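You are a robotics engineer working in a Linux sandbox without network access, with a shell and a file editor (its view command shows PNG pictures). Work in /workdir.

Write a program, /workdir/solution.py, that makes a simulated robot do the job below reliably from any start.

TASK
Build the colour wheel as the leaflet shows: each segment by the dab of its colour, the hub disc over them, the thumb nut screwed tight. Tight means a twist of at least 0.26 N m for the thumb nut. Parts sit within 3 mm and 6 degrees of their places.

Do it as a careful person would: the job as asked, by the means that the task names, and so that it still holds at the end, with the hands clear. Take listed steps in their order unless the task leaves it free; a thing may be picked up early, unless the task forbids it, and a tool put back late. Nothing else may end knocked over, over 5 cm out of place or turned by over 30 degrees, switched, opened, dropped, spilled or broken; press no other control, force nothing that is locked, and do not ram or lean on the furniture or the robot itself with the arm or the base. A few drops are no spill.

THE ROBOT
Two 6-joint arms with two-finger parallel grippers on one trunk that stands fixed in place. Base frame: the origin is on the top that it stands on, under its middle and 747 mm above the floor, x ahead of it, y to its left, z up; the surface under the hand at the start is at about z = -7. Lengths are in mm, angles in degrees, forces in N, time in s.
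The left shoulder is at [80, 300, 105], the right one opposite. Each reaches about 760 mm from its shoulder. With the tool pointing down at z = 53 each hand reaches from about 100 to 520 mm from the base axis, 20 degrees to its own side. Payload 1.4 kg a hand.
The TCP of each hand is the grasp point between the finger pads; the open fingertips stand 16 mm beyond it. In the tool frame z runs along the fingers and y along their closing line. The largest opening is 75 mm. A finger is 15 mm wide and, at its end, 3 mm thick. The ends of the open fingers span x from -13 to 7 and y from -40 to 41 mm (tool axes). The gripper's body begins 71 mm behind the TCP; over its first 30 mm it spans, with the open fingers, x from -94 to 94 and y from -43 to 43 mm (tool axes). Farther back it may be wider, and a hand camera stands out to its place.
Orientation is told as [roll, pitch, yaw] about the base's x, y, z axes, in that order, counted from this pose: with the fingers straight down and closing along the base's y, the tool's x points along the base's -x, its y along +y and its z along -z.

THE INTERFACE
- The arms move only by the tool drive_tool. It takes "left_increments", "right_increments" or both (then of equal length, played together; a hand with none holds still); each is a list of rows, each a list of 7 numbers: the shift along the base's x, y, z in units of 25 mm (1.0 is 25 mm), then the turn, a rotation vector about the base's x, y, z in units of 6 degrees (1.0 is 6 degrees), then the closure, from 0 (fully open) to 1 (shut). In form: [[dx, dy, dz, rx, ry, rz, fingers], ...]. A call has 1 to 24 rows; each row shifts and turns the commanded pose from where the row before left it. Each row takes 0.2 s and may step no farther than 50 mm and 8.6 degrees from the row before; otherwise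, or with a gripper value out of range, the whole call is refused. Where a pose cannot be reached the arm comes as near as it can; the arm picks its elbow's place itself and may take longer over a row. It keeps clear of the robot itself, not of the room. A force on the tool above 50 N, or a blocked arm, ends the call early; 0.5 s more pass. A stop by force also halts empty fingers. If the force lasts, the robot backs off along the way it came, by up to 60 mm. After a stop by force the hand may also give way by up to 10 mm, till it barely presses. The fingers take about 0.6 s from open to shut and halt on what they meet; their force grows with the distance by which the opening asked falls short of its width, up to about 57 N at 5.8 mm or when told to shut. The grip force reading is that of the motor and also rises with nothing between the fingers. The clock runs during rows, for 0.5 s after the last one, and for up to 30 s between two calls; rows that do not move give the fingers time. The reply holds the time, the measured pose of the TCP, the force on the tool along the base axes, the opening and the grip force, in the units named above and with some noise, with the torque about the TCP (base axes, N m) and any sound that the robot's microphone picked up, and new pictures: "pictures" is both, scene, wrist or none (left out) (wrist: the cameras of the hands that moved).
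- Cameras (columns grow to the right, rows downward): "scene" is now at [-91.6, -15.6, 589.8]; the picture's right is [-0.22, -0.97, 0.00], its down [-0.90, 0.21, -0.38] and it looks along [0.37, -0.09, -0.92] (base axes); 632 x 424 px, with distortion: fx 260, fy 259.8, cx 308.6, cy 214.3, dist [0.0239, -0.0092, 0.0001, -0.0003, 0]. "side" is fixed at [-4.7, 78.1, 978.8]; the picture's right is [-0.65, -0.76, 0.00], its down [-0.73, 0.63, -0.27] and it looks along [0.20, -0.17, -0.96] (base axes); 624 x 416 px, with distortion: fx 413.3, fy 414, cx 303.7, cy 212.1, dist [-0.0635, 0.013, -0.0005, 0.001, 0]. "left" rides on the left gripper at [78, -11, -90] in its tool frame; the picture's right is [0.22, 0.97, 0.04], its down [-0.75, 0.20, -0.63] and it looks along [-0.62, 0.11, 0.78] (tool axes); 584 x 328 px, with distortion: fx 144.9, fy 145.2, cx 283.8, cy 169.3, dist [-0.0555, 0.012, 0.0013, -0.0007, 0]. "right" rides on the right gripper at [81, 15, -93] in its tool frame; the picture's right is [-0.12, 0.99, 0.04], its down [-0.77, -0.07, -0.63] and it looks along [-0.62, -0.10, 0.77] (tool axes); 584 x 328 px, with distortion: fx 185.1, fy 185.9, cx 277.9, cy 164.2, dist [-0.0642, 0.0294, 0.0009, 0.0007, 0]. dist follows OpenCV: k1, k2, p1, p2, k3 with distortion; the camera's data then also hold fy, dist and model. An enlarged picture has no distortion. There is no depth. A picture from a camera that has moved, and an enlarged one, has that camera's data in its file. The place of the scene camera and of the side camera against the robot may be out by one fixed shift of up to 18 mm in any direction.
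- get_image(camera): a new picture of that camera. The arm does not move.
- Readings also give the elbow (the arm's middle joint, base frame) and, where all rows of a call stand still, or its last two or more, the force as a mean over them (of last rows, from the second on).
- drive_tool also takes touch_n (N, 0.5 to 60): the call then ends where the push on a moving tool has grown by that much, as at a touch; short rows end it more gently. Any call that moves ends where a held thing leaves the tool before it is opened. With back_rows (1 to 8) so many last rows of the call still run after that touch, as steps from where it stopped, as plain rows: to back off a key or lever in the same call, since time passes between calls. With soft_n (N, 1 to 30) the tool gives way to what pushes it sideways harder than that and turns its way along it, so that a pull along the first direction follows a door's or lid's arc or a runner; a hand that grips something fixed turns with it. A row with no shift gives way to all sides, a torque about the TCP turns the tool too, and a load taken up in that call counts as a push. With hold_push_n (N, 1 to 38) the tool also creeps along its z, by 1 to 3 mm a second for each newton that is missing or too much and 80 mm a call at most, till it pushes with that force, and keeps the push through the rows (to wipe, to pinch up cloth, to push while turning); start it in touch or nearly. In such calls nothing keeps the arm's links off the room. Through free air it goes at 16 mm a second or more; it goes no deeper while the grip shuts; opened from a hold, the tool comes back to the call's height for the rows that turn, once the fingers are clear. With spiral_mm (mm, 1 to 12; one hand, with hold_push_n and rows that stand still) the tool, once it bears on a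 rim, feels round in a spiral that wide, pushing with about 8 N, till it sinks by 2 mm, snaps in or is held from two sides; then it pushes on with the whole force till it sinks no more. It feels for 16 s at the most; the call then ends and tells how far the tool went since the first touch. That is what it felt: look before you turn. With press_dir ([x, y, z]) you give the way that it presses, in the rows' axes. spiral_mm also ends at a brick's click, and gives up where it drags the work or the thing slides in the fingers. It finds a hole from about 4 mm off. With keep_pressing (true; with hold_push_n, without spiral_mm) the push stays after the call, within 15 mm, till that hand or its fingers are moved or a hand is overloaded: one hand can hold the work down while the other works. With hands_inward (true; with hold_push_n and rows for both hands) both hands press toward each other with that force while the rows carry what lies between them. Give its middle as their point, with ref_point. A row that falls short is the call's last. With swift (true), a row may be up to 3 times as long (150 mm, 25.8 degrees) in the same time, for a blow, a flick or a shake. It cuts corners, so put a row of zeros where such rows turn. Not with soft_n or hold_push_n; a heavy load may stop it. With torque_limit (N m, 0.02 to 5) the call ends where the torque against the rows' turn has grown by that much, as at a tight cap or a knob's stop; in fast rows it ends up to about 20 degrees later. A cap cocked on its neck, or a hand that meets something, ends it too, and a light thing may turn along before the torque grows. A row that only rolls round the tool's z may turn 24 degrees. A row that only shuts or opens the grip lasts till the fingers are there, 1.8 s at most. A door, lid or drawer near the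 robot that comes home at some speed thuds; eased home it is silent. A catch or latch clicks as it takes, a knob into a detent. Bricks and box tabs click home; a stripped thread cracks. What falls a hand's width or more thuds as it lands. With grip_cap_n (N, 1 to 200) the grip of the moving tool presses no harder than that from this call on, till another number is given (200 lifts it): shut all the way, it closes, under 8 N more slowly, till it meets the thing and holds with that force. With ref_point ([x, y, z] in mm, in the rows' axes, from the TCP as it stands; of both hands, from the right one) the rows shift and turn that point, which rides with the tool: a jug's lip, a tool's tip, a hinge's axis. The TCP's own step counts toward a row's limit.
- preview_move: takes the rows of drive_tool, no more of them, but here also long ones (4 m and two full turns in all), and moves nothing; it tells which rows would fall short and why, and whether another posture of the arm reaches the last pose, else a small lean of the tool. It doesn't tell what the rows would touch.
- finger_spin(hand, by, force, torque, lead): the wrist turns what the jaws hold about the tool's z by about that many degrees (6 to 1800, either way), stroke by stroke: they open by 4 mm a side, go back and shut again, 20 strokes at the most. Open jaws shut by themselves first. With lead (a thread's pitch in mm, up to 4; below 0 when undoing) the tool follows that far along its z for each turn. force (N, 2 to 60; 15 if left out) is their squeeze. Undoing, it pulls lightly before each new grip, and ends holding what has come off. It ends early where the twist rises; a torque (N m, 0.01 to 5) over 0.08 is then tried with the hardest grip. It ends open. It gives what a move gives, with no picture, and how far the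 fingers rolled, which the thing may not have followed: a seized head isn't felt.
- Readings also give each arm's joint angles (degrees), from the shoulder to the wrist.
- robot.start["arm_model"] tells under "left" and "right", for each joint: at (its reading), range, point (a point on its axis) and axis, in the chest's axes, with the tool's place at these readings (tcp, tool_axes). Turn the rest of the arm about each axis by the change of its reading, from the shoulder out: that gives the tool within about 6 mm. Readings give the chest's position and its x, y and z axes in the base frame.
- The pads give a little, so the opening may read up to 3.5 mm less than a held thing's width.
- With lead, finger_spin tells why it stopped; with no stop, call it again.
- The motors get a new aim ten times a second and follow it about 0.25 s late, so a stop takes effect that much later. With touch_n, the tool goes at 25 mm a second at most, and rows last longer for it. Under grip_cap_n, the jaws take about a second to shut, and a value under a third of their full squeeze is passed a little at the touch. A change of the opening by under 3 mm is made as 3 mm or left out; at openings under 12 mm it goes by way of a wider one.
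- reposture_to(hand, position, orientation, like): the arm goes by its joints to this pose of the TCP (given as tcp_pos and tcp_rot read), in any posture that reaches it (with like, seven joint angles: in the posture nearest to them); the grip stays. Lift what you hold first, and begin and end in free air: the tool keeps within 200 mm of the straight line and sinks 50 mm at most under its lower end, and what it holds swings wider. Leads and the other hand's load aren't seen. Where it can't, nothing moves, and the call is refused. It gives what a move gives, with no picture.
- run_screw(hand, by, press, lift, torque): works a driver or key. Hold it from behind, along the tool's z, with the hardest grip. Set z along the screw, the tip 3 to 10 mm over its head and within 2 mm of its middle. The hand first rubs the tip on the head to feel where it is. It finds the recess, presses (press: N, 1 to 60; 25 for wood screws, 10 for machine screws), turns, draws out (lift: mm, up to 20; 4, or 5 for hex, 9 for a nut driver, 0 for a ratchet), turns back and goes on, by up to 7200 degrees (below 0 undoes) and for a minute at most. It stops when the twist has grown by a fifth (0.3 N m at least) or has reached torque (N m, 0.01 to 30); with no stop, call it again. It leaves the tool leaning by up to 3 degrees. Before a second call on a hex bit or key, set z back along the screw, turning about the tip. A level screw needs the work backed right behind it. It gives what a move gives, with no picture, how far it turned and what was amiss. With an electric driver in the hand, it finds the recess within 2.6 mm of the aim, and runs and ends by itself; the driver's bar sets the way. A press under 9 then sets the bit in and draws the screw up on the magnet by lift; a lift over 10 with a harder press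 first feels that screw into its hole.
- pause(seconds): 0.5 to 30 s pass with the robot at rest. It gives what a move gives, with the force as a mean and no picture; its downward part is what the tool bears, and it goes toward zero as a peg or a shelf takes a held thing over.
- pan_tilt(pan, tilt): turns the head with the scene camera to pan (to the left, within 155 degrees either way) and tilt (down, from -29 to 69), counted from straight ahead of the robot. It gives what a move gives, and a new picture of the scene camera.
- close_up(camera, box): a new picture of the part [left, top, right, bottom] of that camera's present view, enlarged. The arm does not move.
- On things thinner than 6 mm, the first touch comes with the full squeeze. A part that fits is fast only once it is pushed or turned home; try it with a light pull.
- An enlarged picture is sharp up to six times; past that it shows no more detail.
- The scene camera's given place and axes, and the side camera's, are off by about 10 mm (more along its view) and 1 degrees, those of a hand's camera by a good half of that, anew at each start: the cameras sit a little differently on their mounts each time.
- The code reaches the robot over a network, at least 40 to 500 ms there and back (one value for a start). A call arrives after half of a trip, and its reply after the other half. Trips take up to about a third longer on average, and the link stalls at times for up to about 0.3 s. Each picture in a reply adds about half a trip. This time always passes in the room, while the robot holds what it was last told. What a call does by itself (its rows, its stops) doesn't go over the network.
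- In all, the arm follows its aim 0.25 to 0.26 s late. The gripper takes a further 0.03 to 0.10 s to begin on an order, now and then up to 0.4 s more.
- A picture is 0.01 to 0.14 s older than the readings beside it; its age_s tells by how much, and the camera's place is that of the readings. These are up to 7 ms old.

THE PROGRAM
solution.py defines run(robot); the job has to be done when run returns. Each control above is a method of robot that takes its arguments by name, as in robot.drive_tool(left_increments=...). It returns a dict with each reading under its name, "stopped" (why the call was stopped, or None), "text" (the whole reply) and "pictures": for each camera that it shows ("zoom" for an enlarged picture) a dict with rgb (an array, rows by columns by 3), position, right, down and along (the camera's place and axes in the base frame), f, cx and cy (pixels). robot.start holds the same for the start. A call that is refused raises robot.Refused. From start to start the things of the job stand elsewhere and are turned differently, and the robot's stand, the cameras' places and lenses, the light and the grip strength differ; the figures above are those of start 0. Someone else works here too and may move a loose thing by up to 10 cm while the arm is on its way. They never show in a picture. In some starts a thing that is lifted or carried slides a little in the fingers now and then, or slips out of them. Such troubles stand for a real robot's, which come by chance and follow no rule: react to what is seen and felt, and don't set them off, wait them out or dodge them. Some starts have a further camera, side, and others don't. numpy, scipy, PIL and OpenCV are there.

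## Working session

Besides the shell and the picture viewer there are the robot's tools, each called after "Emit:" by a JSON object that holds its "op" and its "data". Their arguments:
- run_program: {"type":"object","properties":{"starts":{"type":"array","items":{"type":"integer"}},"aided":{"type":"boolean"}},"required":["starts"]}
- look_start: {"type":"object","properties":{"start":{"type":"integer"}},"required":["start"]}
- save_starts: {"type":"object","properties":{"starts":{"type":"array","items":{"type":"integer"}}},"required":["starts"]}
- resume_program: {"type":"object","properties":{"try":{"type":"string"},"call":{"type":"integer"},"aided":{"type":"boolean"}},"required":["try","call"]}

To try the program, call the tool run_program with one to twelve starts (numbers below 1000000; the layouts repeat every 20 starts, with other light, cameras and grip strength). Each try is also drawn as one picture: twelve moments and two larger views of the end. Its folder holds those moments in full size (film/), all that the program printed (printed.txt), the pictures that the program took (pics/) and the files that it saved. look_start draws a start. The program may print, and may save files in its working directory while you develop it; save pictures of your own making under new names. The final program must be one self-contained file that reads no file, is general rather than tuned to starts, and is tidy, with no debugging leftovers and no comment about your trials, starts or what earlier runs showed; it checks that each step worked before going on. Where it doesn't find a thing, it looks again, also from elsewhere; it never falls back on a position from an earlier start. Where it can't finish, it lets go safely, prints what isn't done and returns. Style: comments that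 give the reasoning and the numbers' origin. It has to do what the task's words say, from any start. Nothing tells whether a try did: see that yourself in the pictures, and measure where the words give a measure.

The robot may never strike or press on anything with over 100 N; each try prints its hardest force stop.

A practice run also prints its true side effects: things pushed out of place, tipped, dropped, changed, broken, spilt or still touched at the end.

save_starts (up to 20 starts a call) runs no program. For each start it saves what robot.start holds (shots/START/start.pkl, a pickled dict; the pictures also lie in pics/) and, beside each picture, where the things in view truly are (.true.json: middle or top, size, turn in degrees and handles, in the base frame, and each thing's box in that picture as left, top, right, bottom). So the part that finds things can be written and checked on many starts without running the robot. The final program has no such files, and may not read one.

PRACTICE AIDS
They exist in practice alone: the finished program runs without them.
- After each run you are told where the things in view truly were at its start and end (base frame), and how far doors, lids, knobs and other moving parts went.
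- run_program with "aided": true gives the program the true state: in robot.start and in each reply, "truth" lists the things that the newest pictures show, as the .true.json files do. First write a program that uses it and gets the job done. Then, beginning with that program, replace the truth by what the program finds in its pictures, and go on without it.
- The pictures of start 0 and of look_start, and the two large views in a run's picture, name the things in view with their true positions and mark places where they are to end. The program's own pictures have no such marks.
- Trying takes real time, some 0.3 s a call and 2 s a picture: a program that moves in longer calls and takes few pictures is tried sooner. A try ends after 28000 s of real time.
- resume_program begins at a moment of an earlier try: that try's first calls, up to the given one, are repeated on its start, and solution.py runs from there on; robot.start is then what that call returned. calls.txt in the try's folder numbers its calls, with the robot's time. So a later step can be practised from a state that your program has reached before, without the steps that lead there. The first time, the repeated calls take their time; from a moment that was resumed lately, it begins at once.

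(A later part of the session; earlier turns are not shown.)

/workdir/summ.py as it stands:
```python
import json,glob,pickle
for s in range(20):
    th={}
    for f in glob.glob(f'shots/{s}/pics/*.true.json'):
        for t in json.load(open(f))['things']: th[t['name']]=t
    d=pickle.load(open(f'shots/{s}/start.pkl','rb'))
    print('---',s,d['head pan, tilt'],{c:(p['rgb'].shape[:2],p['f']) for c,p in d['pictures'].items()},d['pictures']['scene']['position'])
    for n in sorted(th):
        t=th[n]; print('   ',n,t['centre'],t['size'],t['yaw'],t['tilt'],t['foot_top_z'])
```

```bash
cd /workdir; ls -R runs/003_start0 | head -80; cat runs/003_start0/calls.txt; sed -i "s/t\['size'\],t\['yaw'\],t\['tilt'\],t\['foot_top_z'\]/t.get('size'),t.get('yaw'),t.get('tilt'),t.get('foot_top_z')/; s/t\['centre'\]/t.get('centre')/" summ.py; python3 summ.py | grep -v -E "segment|brush" | cut -c1-190
```

```text
runs/003_start0:
calls.txt
film
film.png
pics
printed.txt
solution.py

runs/003_start0/film:
00_0s.png
01_0s.png
02_1s.png
03_1s.png
04_1s.png
05_1s.png
06_4s.png
07_4s.png
08_4s.png
09_4s.png
10_5s.png
11_5s.png

runs/003_start0/pics:
000_left.json
000_left.png
000_right.json
000_right.png
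000_scene.json
000_scene.png
000_side.json
000_side.png
001_scene.json
001_scene.png
002_zoom.json
002_zoom.png
003_zoom.json
003_zoom.png
004_zoom.json
004_zoom.png
005_zoom.json
005_zoom.png
006_zoom.json
006_zoom.png
007_scene.json
007_scene.png
008_zoom.json
008_zoom.png
009_zoom.json
009_zoom.png
010_zoom.json
010_zoom.png
011_zoom.json
011_zoom.png
1 1.4 s pan_tilt
2 1.6 s close_up
3 1.9 s close_up
4 2.1 s close_up
5 2.4 s close_up
6 2.7 s close_up
7 4.1 s pan_tilt
8 4.3 s close_up
9 4.6 s close_up
10 4.8 s close_up
11 5.1 s close_up
--- 0 [-12.8, 67.5] {'scene': ((424, 632), 260.0), 'right': ((328, 584), 185.1), 'left': ((328, 584), 144.9), 'side': ((416, 624), 413.3)} [-91.6 -15.6 589.8]
    colour wheel frame [238.0, -54.0, 38.0] [198.0, 198.0, 50.0] -86.0 0 [13.0, 63.0]
    colour wheel leaflet [549.0, -89.0, 116.0] [391.0, 179.0, 247.0] -82.0 0 [-7.0, 240.0]
    colour wheel work board [267.0, -52.0, 10.0] [640.0, 291.0, 34.0] -86.0 0 [-7.0, 27.0]
    hub disc [332.0, 210.0, 24.0] [52.0, 50.0, 9.0] -104.0 0 [20.0, 28.0]
    thumb nut [373.0, -279.0, 23.0] [28.0, 28.0, 19.0] 117.0 0 [13.0, 32.0]
--- 1 [-21.1, 50.4] {'scene': ((424, 632), 297.6), 'right': ((328, 584), 138.3), 'left': ((328, 584), 156.7), 'side': ((416, 624), 442.0)} [-68.7 -35.1 615.1]
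    colour wheel frame [309.0, -78.0, 41.0] [200.0, 200.0, 50.0] -94.0 0 [16.0, 66.0]
    colour wheel leaflet [619.0, -93.0, 126.0] [414.0, 190.0, 262.0] -99.0 0 [-5.0, 257.0]
    colour wheel work board [338.0, -80.0, 13.0] [648.0, 294.0, 34.0] -94.0 0 [-5.0, 30.0]
    hub disc [440.0, 173.0, 27.0] [53.0, 50.0, 9.0] -154.0 0 [23.0, 32.0]
    thumb nut [404.0, -350.0, 26.0] [28.0, 28.0, 20.0] 177.0 0 [16.0, 36.0]
--- 2 [10.6, 56.4] {'scene': ((424, 632), 280.0), 'right': ((328, 584), 140.8), 'left': ((328, 584), 169.6), 'side': ((416, 624), 472.7)} [-72.6  16.4 605.3]
    colour wheel frame [309.0, 40.0, 44.0] [193.0, 193.0, 49.0] -92.0 0 [19.0, 68.0]
    colour wheel leaflet [622.0, 107.0, 128.0] [406.0, 186.0, 257.0] -94.0 0 [-1.0, 256.0]
    colour wheel work board [337.0, 39.0, 16.0] [625.0, 284.0, 33.0] -92.0 0 [-1.0, 33.0]
    hub disc [428.0, 287.0, 30.0] [51.0, 49.0, 9.0] -122.0 0 [26.0, 34.0]
    teal t-shirt [564.0, -641.0, 36.0] None None None None
    thumb nut [394.0, -205.0, 29.0] [27.0, 27.0, 19.0] -86.0 0 [19.0, 38.0]
    wash basket [561.0, -650.0, 41.0] [320.0, 239.0, 84.0] -92.0 0 [-1.0, 83.0]
    white paint pot [483.0, 487.0, 65.0] [110.0, 110.0, 132.0] 178.0 0 [-1.0, 131.0]
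--- 3 [-8.0, 52.0] {'scene': ((424, 632), 249.2), 'right': ((328, 584), 131.7), 'left': ((328, 584), 156.8), 'side': ((416, 624), 417.0)} [-65.4 -13.3 612.4]
    colour wheel frame [316.0, -33.0, 42.0] [190.0, 190.0, 48.0] -86.0 0 [19.0, 66.0]
    colour wheel leaflet [612.0, 41.0, 128.0] [408.0, 187.0, 258.0] -82.0 0 [-1.0, 257.0]
    colour wheel work board [344.0, -31.0, 15.0] [615.0, 280.0, 33.0] -86.0 0 [-1.0, 32.0]
    hub disc [407.0, 221.0, 29.0] [50.0, 48.0, 8.0] -89.0 0 [25.0, 33.0]
    thumb nut [430.0, -258.0, 28.0] [27.0, 27.0, 19.0] -45.0 0 [19.0, 37.0]
--- 4 [1.4, 45.2] {'scene': ((424, 632), 247.6), 'right': ((328, 584), 214.1), 'left': ((328, 584), 249.3), 'side': ((416, 624), 443.6)} [-55.5   2.6 624.3]
    colour wheel frame [326.0, -57.0, 38.0] [204.0, 204.0, 51.0] -90.0 0 [12.0, 64.0]
    colour wheel leaflet [635.0, -22.0, 120.0] [408.0, 187.0, 258.0] -85.0 0 [-9.0, 249.0]
    colour wheel work board [356.0, -57.0, 9.0] [659.0, 299.0, 35.0] -90.0 0 [-9.0, 26.0]
    hub disc [440.0, 208.0, 24.0] [54.0, 51.0, 9.0] -129.0 0 [19.0, 28.0]
    thumb nut [447.0, -294.0, 22.0] [29.0, 29.0, 20.0] -38.0 0 [12.0, 32.0]
    water cup [115.0, -483.0, 43.0] [79.0, 77.0, 102.0] -133.0 0 [-9.0, 94.0]
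--- 5 [11.2, 53.7] {'scene': ((424, 632), 267.0), 'right': ((328, 584), 169.2), 'left': ((328, 584), 242.1), 'side': ((416, 624), 429.4)} [-68.7  18.1 609.6]
    colour wheel frame [293.0, 8.0, 40.0] [189.0, 189.0, 48.0] -87.0 0 [16.0, 64.0]
    colour wheel leaflet [603.0, 31.0, 123.0] [399.0, 183.0, 252.0] -97.0 0 [-3.0, 249.0]
    colour wheel work board [321.0, 9.0, 13.0] [612.0, 278.0, 32.0] -87.0 0 [-3.0, 29.0]
    hub disc [389.0, 258.0, 27.0] [50.0, 48.0, 8.0] -87.0 0 [23.0, 31.0]
    teal t-shirt [603.0, -650.0, 34.0] None None None None
    thumb nut [398.0, -205.0, 25.0] [27.0, 27.0, 19.0] -137.0 0 [16.0, 35.0]
    wash basket [601.0, -660.0, 40.0] [289.0, 236.0, 86.0] -87.0 0 [-3.0, 83.0]
    water cup [667.0, 349.0, 48.0] [79.0, 77.0, 102.0] 96.0 0 [-3.0, 99.0]
--- 6 [6.6, 58.7] {'scene': ((424, 632), 284.3), 'right': ((328, 584), 138.3), 'left': ((328, 584), 140.6), 'side': ((416, 624), 457.0)} [-75.3   9.8 601.8]
    colour wheel frame [265.0, -38.0, 36.0] [192.0, 192.0, 48.0] -97.0 0 [12.0, 60.0]
    colour wheel leaflet [568.0, -159.0, 120.0] [403.0, 185.0, 254.0] -99.0 0 [-8.0, 247.0]
    colour wheel work board [293.0, -42.0, 9.0] [621.0, 282.0, 33.0] -97.0 0 [-8.0, 25.0]
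    hub disc [402.0, 196.0, 23.0] [51.0, 48.0, 8.0] 146.0 0 [19.0, 27.0]
    thumb nut [331.0, -301.0, 22.0] [27.0, 27.0, 19.0] -133.0 0 [12.0, 31.0]
--- 7 [0.1, 58.2] {'scene': ((424, 632), 269.9), 'right': ((328, 584), 179.5), 'left': ((328, 584), 159.8), 'side': ((416, 624), 473.8)} [-7.390e+01  2.000e-01  6.026e+02]
    colour wheel frame [286.0, 21.0, 40.0] [200.0, 200.0, 50.0] -86.0 0 [15.0, 65.0]
    colour wheel leaflet [597.0, 48.0, 118.0] [392.0, 180.0, 248.0] -93.0 0 [-5.0, 242.0]
    colour wheel work board [315.0, 23.0, 12.0] [646.0, 294.0, 34.0] -86.0 0 [-5.0, 29.0]
    hub disc [381.0, 287.0, 26.0] [53.0, 50.0, 9.0] -39.0 0 [22.0, 31.0]
    teal t-shirt [611.0, -629.0, 32.0] None None None None
    thumb nut [423.0, -219.0, 25.0] [28.0, 28.0, 20.0] 13.0 0 [15.0, 35.0]
    wash basket [609.0, -639.0, 38.0] [321.0, 218.0, 88.0] -86.0 0 [-5.0, 82.0]
--- 8 [-2.9, 49.2] {'scene': ((424, 632), 260.8), 'right': ((328, 584), 180.7), 'left': ((328, 584), 212.2), 'side': ((416, 624), 403.7)} [-60.7  -5.1 617.1]
    colour wheel frame [273.0, 46.0, 42.0] [195.0, 195.0, 49.0] -96.0 0 [18.0, 67.0]
    colour wheel leaflet [576.0, 4.0, 123.0] [396.0, 182.0, 250.0] -91.0 0 [-2.0, 248.0]
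    colour wheel work board [302.0, 43.0, 14.0] [632.0, 287.0, 34.0] -96.0 0 [-2.0, 31.0]
    hub disc [411.0, 286.0, 29.0] [52.0, 49.0, 9.0] -158.0 0 [25.0, 33.0]
    teal paint pot [654.0, 348.0, 64.0] [110.0, 110.0, 132.0] 91.0 0 [-2.0, 130.0]
    teal t-shirt [479.0, -651.0, 35.0] None None None None
    thumb nut [324.0, -202.0, 27.0] [28.0, 28.0, 19.0] 117.0 0 [18.0, 37.0]
    wash basket [475.0, -660.0, 42.0] [303.0, 214.0, 88.0] -96.0 0 [-2.0, 85.0]
--- 9 [11.3, 56.3] {'scene': ((424, 632), 252.2), 'right': ((328, 584), 173.4), 'left': ((328, 584), 147.1), 'side': ((416, 624), 394.5)} [-72.7  17.5 605.4]
    colour wheel frame [313.0, 52.0, 43.0] [198.0, 198.0, 50.0] -93.0 0 [18.0, 68.0]
    colour wheel leaflet [624.0, 79.0, 123.0] [398.0, 183.0, 251.0] -99.0 0 [-2.0, 249.0]
    colour wheel work board [342.0, 50.0, 15.0] [641.0, 292.0, 34.0] -93.0 0 [-2.0, 32.0]
    hub disc [438.0, 303.0, 29.0] [52.0, 50.0, 9.0] 60.0 0 [25.0, 34.0]
    teal t-shirt [558.0, -633.0, 35.0] None None None None
    thumb nut [411.0, -184.0, 28.0] [28.0, 28.0, 19.0] 166.0 0 [18.0, 38.0]
    wash basket [555.0, -642.0, 41.0] [278.0, 215.0, 86.0] -93.0 0 [-2.0, 84.0]
--- 10 [-6.6, 59.2] {'scene': ((424, 632), 315.7), 'right': ((328, 584), 141.6), 'left': ((328, 584), 148.1), 'side': ((416, 624), 492.6)} [-76.1  -9.7 601. ]
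    colour wheel frame [265.0, -17.0, 41.0] [195.0, 195.0, 49.0] -92.0 0 [17.0, 66.0]
    colour wheel leaflet [582.0, 27.0, 120.0] [390.0, 179.0, 246.0] -88.0 0 [-3.0, 243.0]
    colour wheel work board [294.0, -18.0, 13.0] [630.0, 286.0, 33.0] -92.0 0 [-3.0, 30.0]
    hub disc [382.0, 232.0, 28.0] [52.0, 49.0, 9.0] -49.0 0 [23.0, 32.0]
    teal t-shirt [526.0, -696.0, 33.0] None None None None
    thumb nut [354.0, -291.0, 26.0] [28.0, 28.0, 19.0] 127.0 0 [17.0, 36.0]
    wash basket [523.0, -706.0, 38.0] [324.0, 236.0, 83.0] -92.0 0 [-3.0, 79.0]
    white paint pot [597.0, -315.0, 62.0] [110.0, 110.0, 132.0] 67.0 0 [-3.0, 128.0]
--- 11 [3.0, 57.5] {'scene': ((424, 632), 311.3), 'right': ((328, 584), 132.2), 'left': ((328, 584), 173.6), 'side': ((416, 624), 384.4)} [-72.9   4.6 603.6]
    colour wheel frame [289.0, 0.0, 44.0] [202.0, 202.0, 51.0] -94.0 0 [19.0, 70.0]
    colour wheel leaflet [614.0, 25.0, 121.0] [390.0, 179.0, 246.0] -95.0 0 [-2.0, 244.0]
    colour wheel work board [318.0, -2.0, 15.0] [655.0, 298.0, 35.0] -94.0 0 [-2.0, 33.0]
    hub disc [421.0, 254.0, 30.0] [54.0, 51.0, 9.0] 8.0 0 [26.0, 35.0]
    teal paint pot [300.0, -456.0, 64.0] [110.0, 110.0, 132.0] -150.0 0 [-2.0, 130.0]
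    teal t-shirt [524.0, -689.0, 34.0] None None None None
    thumb nut [383.0, -243.0, 29.0] [29.0, 29.0, 20.0] -38.0 0 [19.0, 39.0]
    wash basket [520.0, -698.0, 37.0] [308.0, 244.0, 79.0] -94.0 0 [-2.0, 77.0]
--- 12 [-2.8, 45.3] {'scene': ((424, 632), 288.1), 'right': ((328, 584), 178.9), 'left': ((328, 584), 161.0), 'side': ((416, 624), 517.1)} [-55.8  -5.  624. ]
    colour wheel frame [300.0, -5.0, 41.0] [194.0, 194.0, 49.0] -95.0 0 [16.0, 65.0]
    colour wheel leaflet [601.0, -96.0, 122.0] [399.0, 183.0, 252.0] -87.0 0 [-4.0, 248.0]
    colour wheel work board [328.0, -8.0, 13.0] [628.0, 285.0, 33.0] -95.0 0 [-4.0, 29.0]
    hub disc [430.0, 237.0, 27.0] [51.0, 49.0, 9.0] 129.0 0 [23.0, 31.0]
    teal t-shirt [525.0, -697.0, 33.0] None None None None
    thumb nut [365.0, -269.0, 26.0] [28.0, 28.0, 19.0] 130.0 0 [16.0, 35.0]
    wash basket [522.0, -706.0, 38.0] [285.0, 214.0, 83.0] -95.0 0 [-4.0, 79.0]
    water cup [409.0, -467.0, 47.0] [79.0, 77.0, 102.0] -146.0 0 [-4.0, 98.0]
--- 13 [-2.4, 51.7] {'scene': ((424, 632), 248.2), 'right': ((328, 584), 139.4), 'left': ((328, 584), 130.0), 'side': ((416, 624), 414.4)} [-64.2  -4.  612.9]
    colour wheel frame [308.0, 56.0, 38.0] [195.0, 195.0, 49.0] -93.0 0 [13.0, 62.0]
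    colour wheel leaflet [623.0, 139.0, 116.0] [390.0, 179.0, 246.0] -102.0 0 [-7.0, 239.0]
    colour wheel work board [337.0, 54.0, 10.0] [630.0, 286.0, 33.0] -93.0 0 [-7.0, 27.0]
    hub disc [432.0, 302.0, 24.0] [52.0, 49.0, 9.0] 111.0 0 [20.0, 29.0]
    teal t-shirt [551.0, -630.0, 30.0] None None None None
    thumb nut [390.0, -208.0, 23.0] [28.0, 28.0, 19.0] -142.0 0 [13.0, 32.0]
    wash basket [548.0, -639.0, 34.0] [317.0, 240.0, 82.0] -93.0 0 [-7.0, 75.0]
    water cup [580.0, -362.0, 44.0] [79.0, 77.0, 102.0] -84.0 0 [-7.0, 96.0]
--- 14 [-7.3, 59.1] {'scene': ((424, 632), 326.2), 'right': ((328, 584), 179.9), 'left': ((328, 584), 158.2), 'side': ((416, 624), 450.7)} [-75.9 -10.8 601.3]
    colour wheel frame [285.0, -22.0, 44.0] [202.0, 202.0, 51.0] -93.0 0 [19.0, 69.0]
    colour wheel leaflet [618.0, 80.0, 127.0] [408.0, 187.0, 258.0] -88.0 0 [-2.0, 256.0]
    colour wheel work board [315.0, -24.0, 15.0] [652.0, 296.0, 35.0] -93.0 0 [-2.0, 33.0]
    hub disc [415.0, 232.0, 30.0] [53.0, 51.0, 9.0] -167.0 0 [26.0, 34.0]
    teal paint pot [312.0, 492.0, 64.0] [110.0, 110.0, 132.0] -91.0 0 [-2.0, 130.0]
    teal t-shirt [527.0, -709.0, 35.0] None None None None
    thumb nut [391.0, -293.0, 29.0] [29.0, 29.0, 20.0] -63.0 0 [19.0, 38.0]
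    wash basket [524.0, -718.0, 44.0] [314.0, 238.0, 92.0] -93.0 0 [-2.0, 90.0]
    white paint pot [95.0, -544.0, 64.0] [110.0, 110.0, 132.0] 119.0 0 [-2.0, 130.0]
--- 15 [-0.3, 57.4] {'scene': ((424, 632), 333.6), 'right': ((328, 584), 226.7), 'left': ((328, 584), 184.2), 'side': ((416, 624), 376.6)} [-7.270e+01 -5.000e-01  6.037e+02]
    colour wheel frame [284.0, -32.0, 40.0] [197.0, 197.0, 50.0] -93.0 0 [15.0, 65.0]
    colour wheel leaflet [614.0, -71.0, 126.0] [416.0, 191.0, 263.0] -95.0 0 [-5.0, 257.0]
    colour wheel work board [313.0, -33.0, 12.0] [637.0, 290.0, 34.0] -93.0 0 [-5.0, 29.0]
    hub disc [409.0, 218.0, 26.0] [52.0, 50.0, 9.0] 80.0 0 [22.0, 31.0]
    teal t-shirt [529.0, -717.0, 32.0] None None None None
    thumb nut [363.0, -308.0, 25.0] [28.0, 28.0, 19.0] 91.0 0 [15.0, 34.0]
    water cup [240.0, 446.0, 46.0] [79.0, 77.0, 102.0] 65.0 0 [-5.0, 97.0]
--- 16 [0.3, 56.0] {'scene': ((424, 632), 306.1), 'right': ((328, 584), 238.4), 'left': ((328, 584), 164.1), 'side': ((416, 624), 405.0)} [-7.050e+01  4.000e-01  6.059e+02]
    colour wheel frame [289.0, -23.0, 42.0] [192.0, 192.0, 48.0] -96.0 0 [18.0, 67.0]
    colour wheel leaflet [609.0, -125.0, 128.0] [411.0, 188.0, 259.0] -95.0 0 [-2.0, 258.0]
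    colour wheel work board [317.0, -26.0, 15.0] [622.0, 283.0, 33.0] -96.0 0 [-2.0, 31.0]
    hub disc [425.0, 213.0, 29.0] [51.0, 48.0, 8.0] -142.0 0 [25.0, 33.0]
    teal t-shirt [493.0, -721.0, 35.0] None None None None
    thumb nut [341.0, -282.0, 28.0] [27.0, 27.0, 19.0] -146.0 0 [18.0, 37.0]
    water cup [78.0, -512.0, 49.0] [79.0, 77.0, 102.0] -177.0 0 [-2.0, 101.0]
    white paint pot [612.0, -499.0, 64.0] [110.0, 110.0, 132.0] -70.0 0 [-2.0, 130.0]
--- 17 [-11.7, 58.6] {'scene': ((424, 632), 268.2), 'right': ((328, 584), 178.2), 'left': ((328, 584), 145.9), 'side': ((416, 624), 407.8)} [-76.3 -17.4 602. ]
    colour wheel frame [293.0, -73.0, 39.0] [200.0, 200.0, 50.0] -86.0 0 [14.0, 64.0]
    colour wheel leaflet [594.0, 24.0, 118.0] [394.0, 180.0, 249.0] -87.0 0 [-7.0, 242.0]
    colour wheel work board [323.0, -71.0, 11.0] [645.0, 293.0, 34.0] -86.0 0 [-7.0, 28.0]
    hub disc [388.0, 193.0, 25.0] [53.0, 50.0, 9.0] 21.0 0 [21.0, 30.0]
    teal paint pot [279.0, -562.0, 59.0] [110.0, 110.0, 132.0] -81.0 0 [-7.0, 125.0]
    thumb nut [430.0, -302.0, 24.0] [28.0, 28.0, 20.0] 19.0 0 [14.0, 34.0]
--- 18 [13.1, 57.8] {'scene': ((424, 632), 286.2), 'right': ((328, 584), 143.3), 'left': ((328, 584), 157.7), 'side': ((416, 624), 450.1)} [-75.5  19.7 603.2]
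    colour wheel frame [301.0, 82.0, 42.0] [196.0, 196.0, 49.0] -91.0 0 [17.0, 66.0]
    colour wheel leaflet [615.0, 11.0, 120.0] [389.0, 178.0, 246.0] -91.0 0 [-3.0, 243.0]
    colour wheel work board [330.0, 81.0, 14.0] [634.0, 288.0, 34.0] -91.0 0 [-3.0, 30.0]
    folded teal t-shirt [151.0, -651.0, 7.0] [189.0, 229.0, 21.0] -92.0 0 [-6.0, 19.0]
    hub disc [417.0, 334.0, 28.0] [52.0, 49.0, 9.0] 154.0 0 [24.0, 32.0]
    teal paint pot [498.0, 602.0, 63.0] [110.0, 110.0, 132.0] 19.0 0 [-3.0, 129.0]
    teal t-shirt [570.0, -594.0, 34.0] None None None None
    thumb nut [420.0, -159.0, 27.0] [28.0, 28.0, 19.0] -79.0 0 [17.0, 36.0]
    wash basket [567.0, -604.0, 39.0] [288.0, 245.0, 85.0] -91.0 0 [-3.0, 81.0]
--- 19 [-13.9, 62.5] {'scene': ((424, 632), 338.3), 'right': ((328, 584), 228.9), 'left': ((328, 584), 120.8), 'side': ((416, 624), 412.6)} [-83.3 -19.  596.4]
    colour wheel frame [329.0, -44.0, 37.0] [193.0, 193.0, 49.0] -91.0 0 [13.0, 61.0]
    colour wheel leaflet [660.0, 66.0, 119.0] [400.0, 184.0, 253.0] -94.0 0 [-7.0, 245.0]
    colour wheel work board [358.0, -45.0, 9.0] [625.0, 284.0, 33.0] -91.0 0 [-7.0, 26.0]
    hub disc [444.0, 204.0, 23.0] [51.0, 49.0, 9.0] 2.0 0 [19.0, 28.0]
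    teal paint pot [265.0, -489.0, 59.0] [110.0, 110.0, 132.0] -93.0 0 [-7.0, 124.0]
    thumb nut [407.0, -316.0, 22.0] [27.0, 27.0, 19.0] 42.0 0 [13.0, 31.0]
    white paint pot [648.0, 430.0, 59.0] [110.0, 110.0, 132.0] 15.0 0 [-7.0, 124.0]
```

View /workdir/runs/003_start0/film.png

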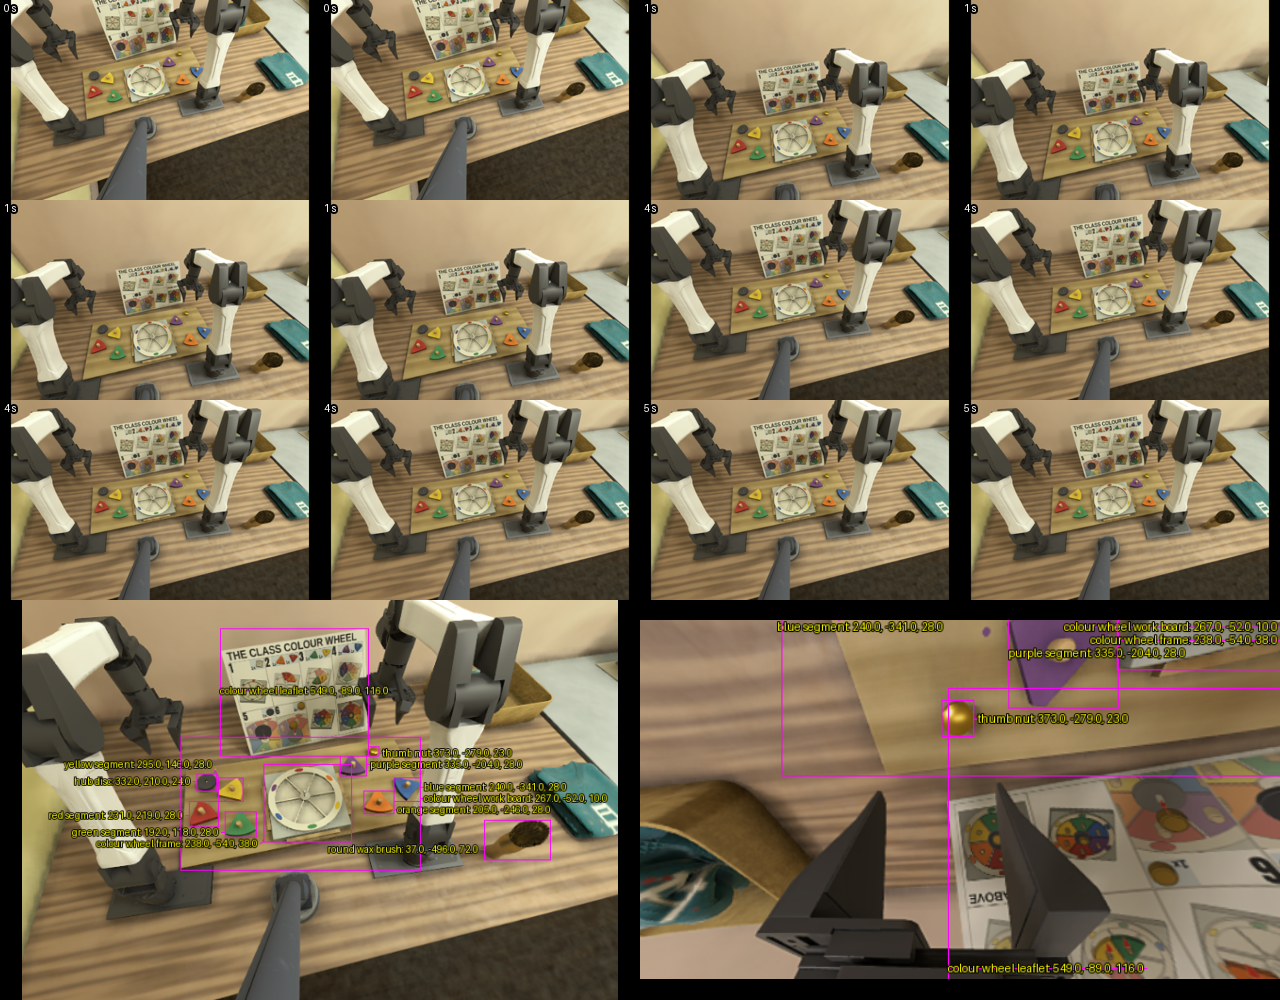

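```bash
cd /workdir; cat > mont.py <<'E'
import sys
from PIL import Image
def mont(out,files,cols=2,scale=1.0):
    ims=[Image.open(f).convert('RGB') if isinstance(f,str) else Image.fromarray(f) for f in files]
    if scale!=1: ims=[i.resize((int(i.width*scale),int(i.height*scale)),Image.LANCZOS) for i in ims]
    w=max(i.width for i in ims);h=max(i.height for i in ims)
    rows=(len(ims)+cols-1)//cols
    M=Image.new('RGB',(w*cols,h*rows))
    for k,i in enumerate(ims): M.paste(i,((k%cols)*w,(k//cols)*h))
    M.save(out)
if __name__=='__main__':
    mont(sys.argv[1],sys.argv[4:],int(sys.argv[2]),float(sys.argv[3]))
E
P=runs/003_start0/pics; python3 mont.py /tmp/a.png 2 1 $P/002_zoom.png $P/003_zoom.png $P/004_zoom.png $P/005_zoom.png $P/006_zoom.png;  python3 mont.py /tmp/b.png 2 1 $P/008_zoom.png $P/009_zoom.png $P/010_zoom.png $P/011_zoom.png
```

```text
(no output)
```

View /tmp/a.png

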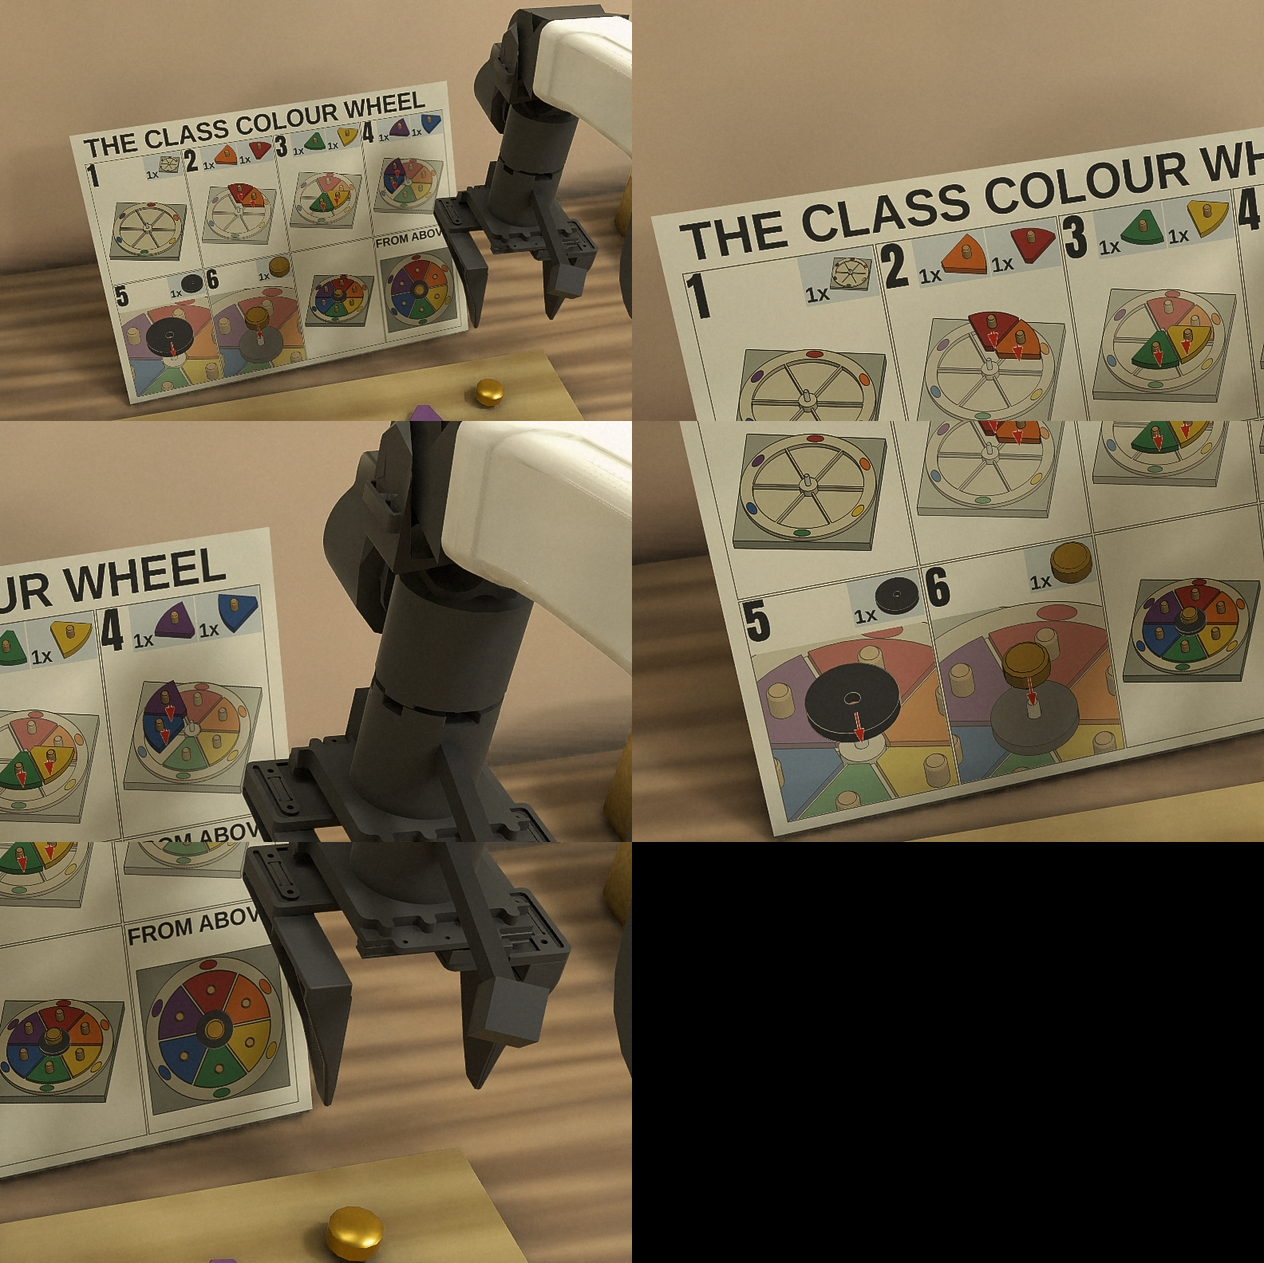

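View /tmp/b.png

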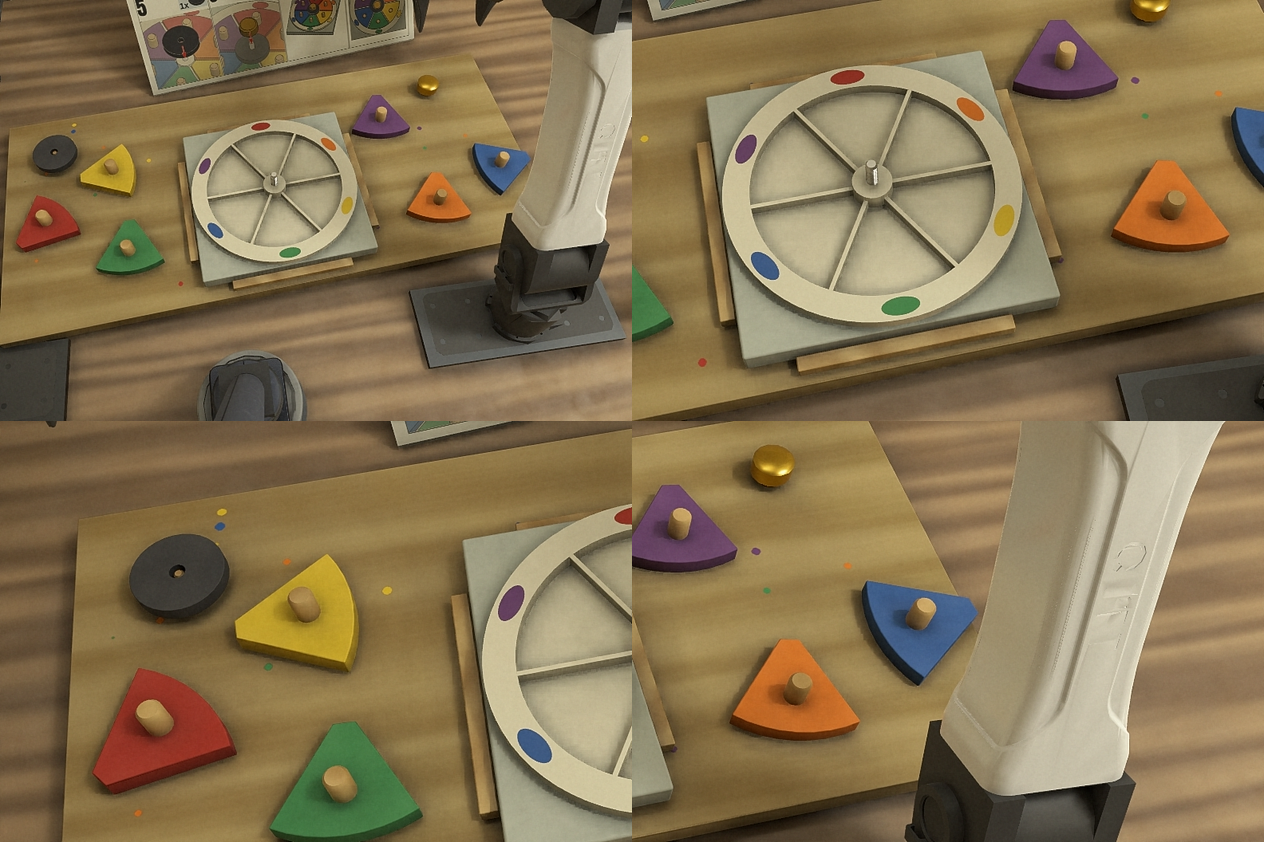

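```bash
cd /workdir; cat > v1.py <<'E'
import json,pickle,numpy as np,cv2
from mont import mont
ims=[]
for s in range(20):
    d=pickle.load(open(f'shots/{s}/start.pkl','rb'))
    th={t['name']:t for t in json.load(open(f'shots/{s}/pics/000_scene.true.json'))['things']}
    b=th['colour wheel work board']['box'];l=th['colour wheel leaflet']['box']
    x0=max(0,min(b[0],l[0]));x1=max(b[2],l[2]);y0=max(0,l[1]);y1=b[3]
    im=d['pictures']['scene']['rgb'][y0:y1,x0:x1]
    ims.append(cv2.resize(im,(400,380),interpolation=cv2.INTER_CUBIC))
mont('/tmp/a.png',ims,5)
E
python3 v1.py
```

```text
(no output)
```

View /tmp/a.png

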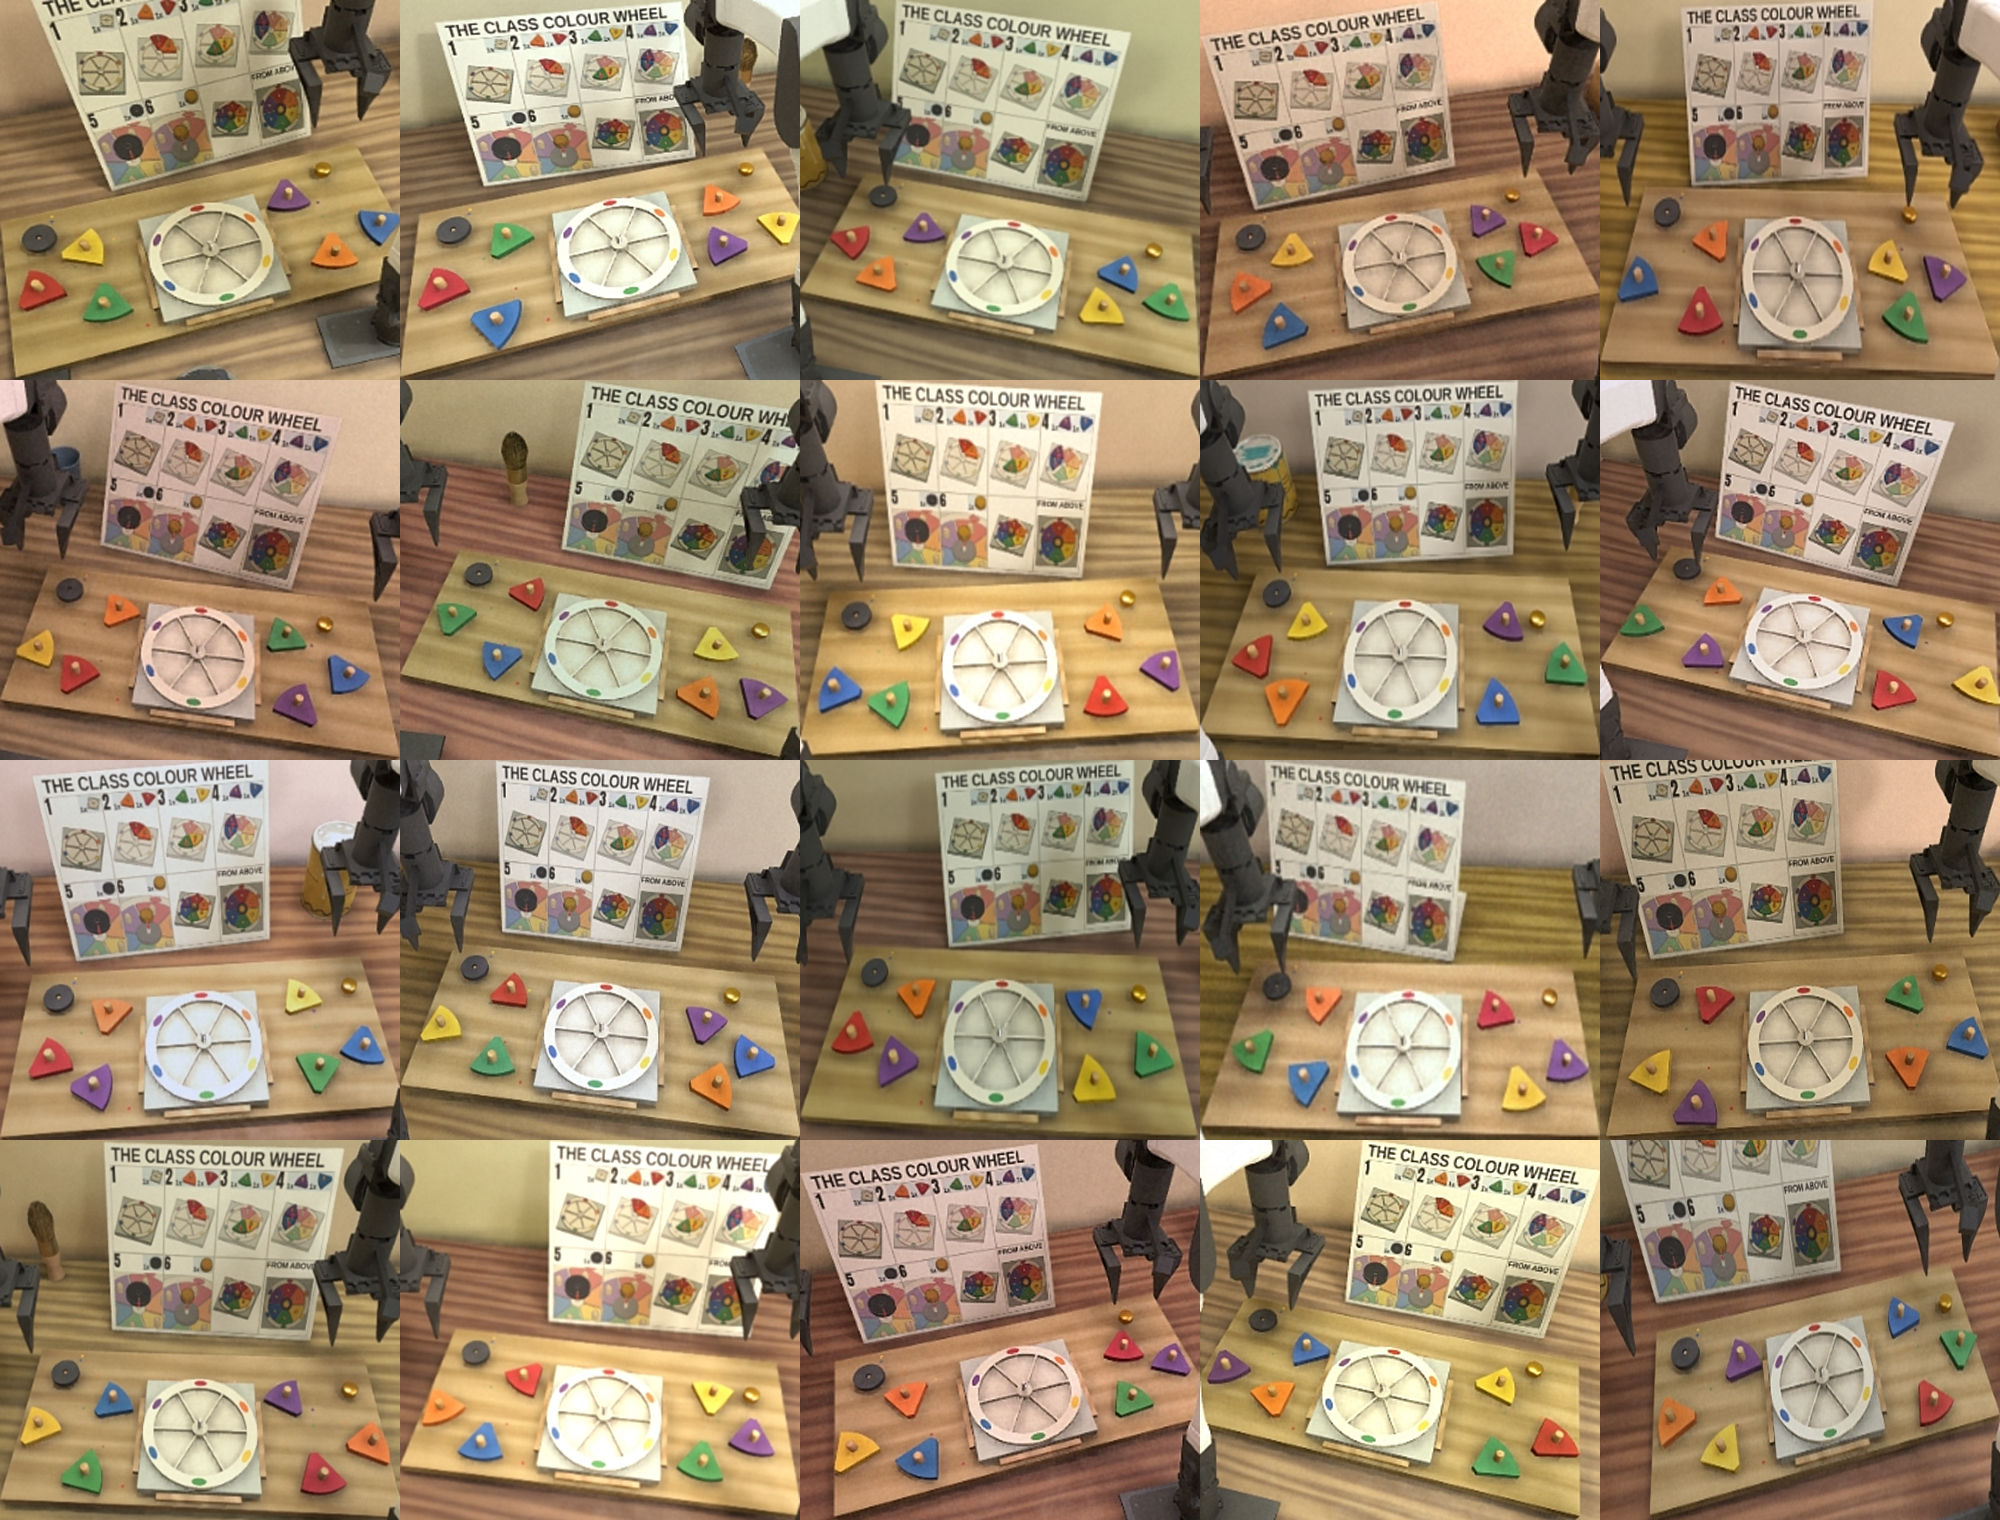

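```bash
cd /workdir; cat > solution.py <<'E'
import numpy as np, pickle
from scipy.spatial.transform import Rotation as Rot
LOG=[]
class H:
    def __init__(s,robot,name):
        s.r=robot;s.n=name;st=robot.start
        s.p=np.array(st[name+'_tcp_pos']);s.R=Rot.from_euler('xyz',st[name+'_tcp_rot'],degrees=True);s.g=0
    def go(s,p,rpy=None,g=None,still=1,tag='',**kw):
        p=np.array(p,float);R=s.R if rpy is None else Rot.from_euler('xyz',rpy,degrees=True)
        if g is not None: s.g=g
        d=p-s.p;w=(R*s.R.inv()).as_rotvec(degrees=True)
        n=int(max(1,np.ceil(np.linalg.norm(d)/30),np.ceil(np.linalg.norm(w)/8)))
        rows=[[*(d/n/25),*(w/n/6),s.g]]*n+[[0]*6+[s.g]]*still
        rows=[[float(x) for x in r] for r in rows]
        r=s.r.drive_tool(**{s.n+'_increments':rows},**kw)
        s.p=p;s.R=R
        LOG.append(dict(hand=s.n,tag=tag,p=p,rpy=R.as_euler('xyz',degrees=True),r=r))
        print(tag,s.n,np.round(p,1),np.round(R.as_euler('xyz',degrees=True),1),'err',np.round(np.array(r[s.n+'_tcp_pos'])-p,1),r[s.n+'_tcp_rot'],r[s.n+'_force'],r[s.n+'_joint angles'],r['stopped'])
        return r
def run(robot):
    T={t['name']:t for t in robot.start['truth']} if isinstance(robot.start['truth'],list) else None
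    F=np.array(T['colour wheel frame']['centre'])
    L=H(robot,'left')
    r=L.go(L.p,tag='zero');print(r['text'])
    L.go(L.p,tag='zero')
    L.go([300,200,130],[0,0,0])
    for yaw,dx,dy,z in [(-60,0,0,130),(-60,0,0,95),(0,40,0,95),(-120,-40,0,95),(-60,30,-50,100)]:
        L.go([F[0]+dx,F[1]+dy,z],[0,0,yaw],pictures='wrist',tag='view')
    L.go(L.p,g=1,still=4,pictures='wrist',tag='shut')
    L.go(L.p,g=.8,still=4,pictures='wrist',tag='shut')
    L.go([F[0],F[1],100],[0,0,-60],g=0,still=4)
    for ax in range(3):
        for sg in (1,-1):
            for k in range(8):
                d=np.zeros(3);d[ax]=2*sg
                L.go(L.p+d,tag='step',still=0)
    for n in ['green segment','yellow segment','hub disc']:
        c=T[n]['centre']
        L.go([c[0],c[1],100],[0,0,-30])
        L.go([c[0],c[1],75],[0,0,-30],pictures='wrist',tag=n)
    Rr=H(robot,'right')
    for n in ['thumb nut','orange segment']:
        c=T[n]['centre']
        Rr.go([c[0],c[1],100],[0,0,10])
        Rr.go([c[0],c[1],75],[0,0,10],pictures='wrist',tag=n)
    pickle.dump((robot.start,LOG),open('log.pkl','wb'))
E
```

```text
(no output)
```

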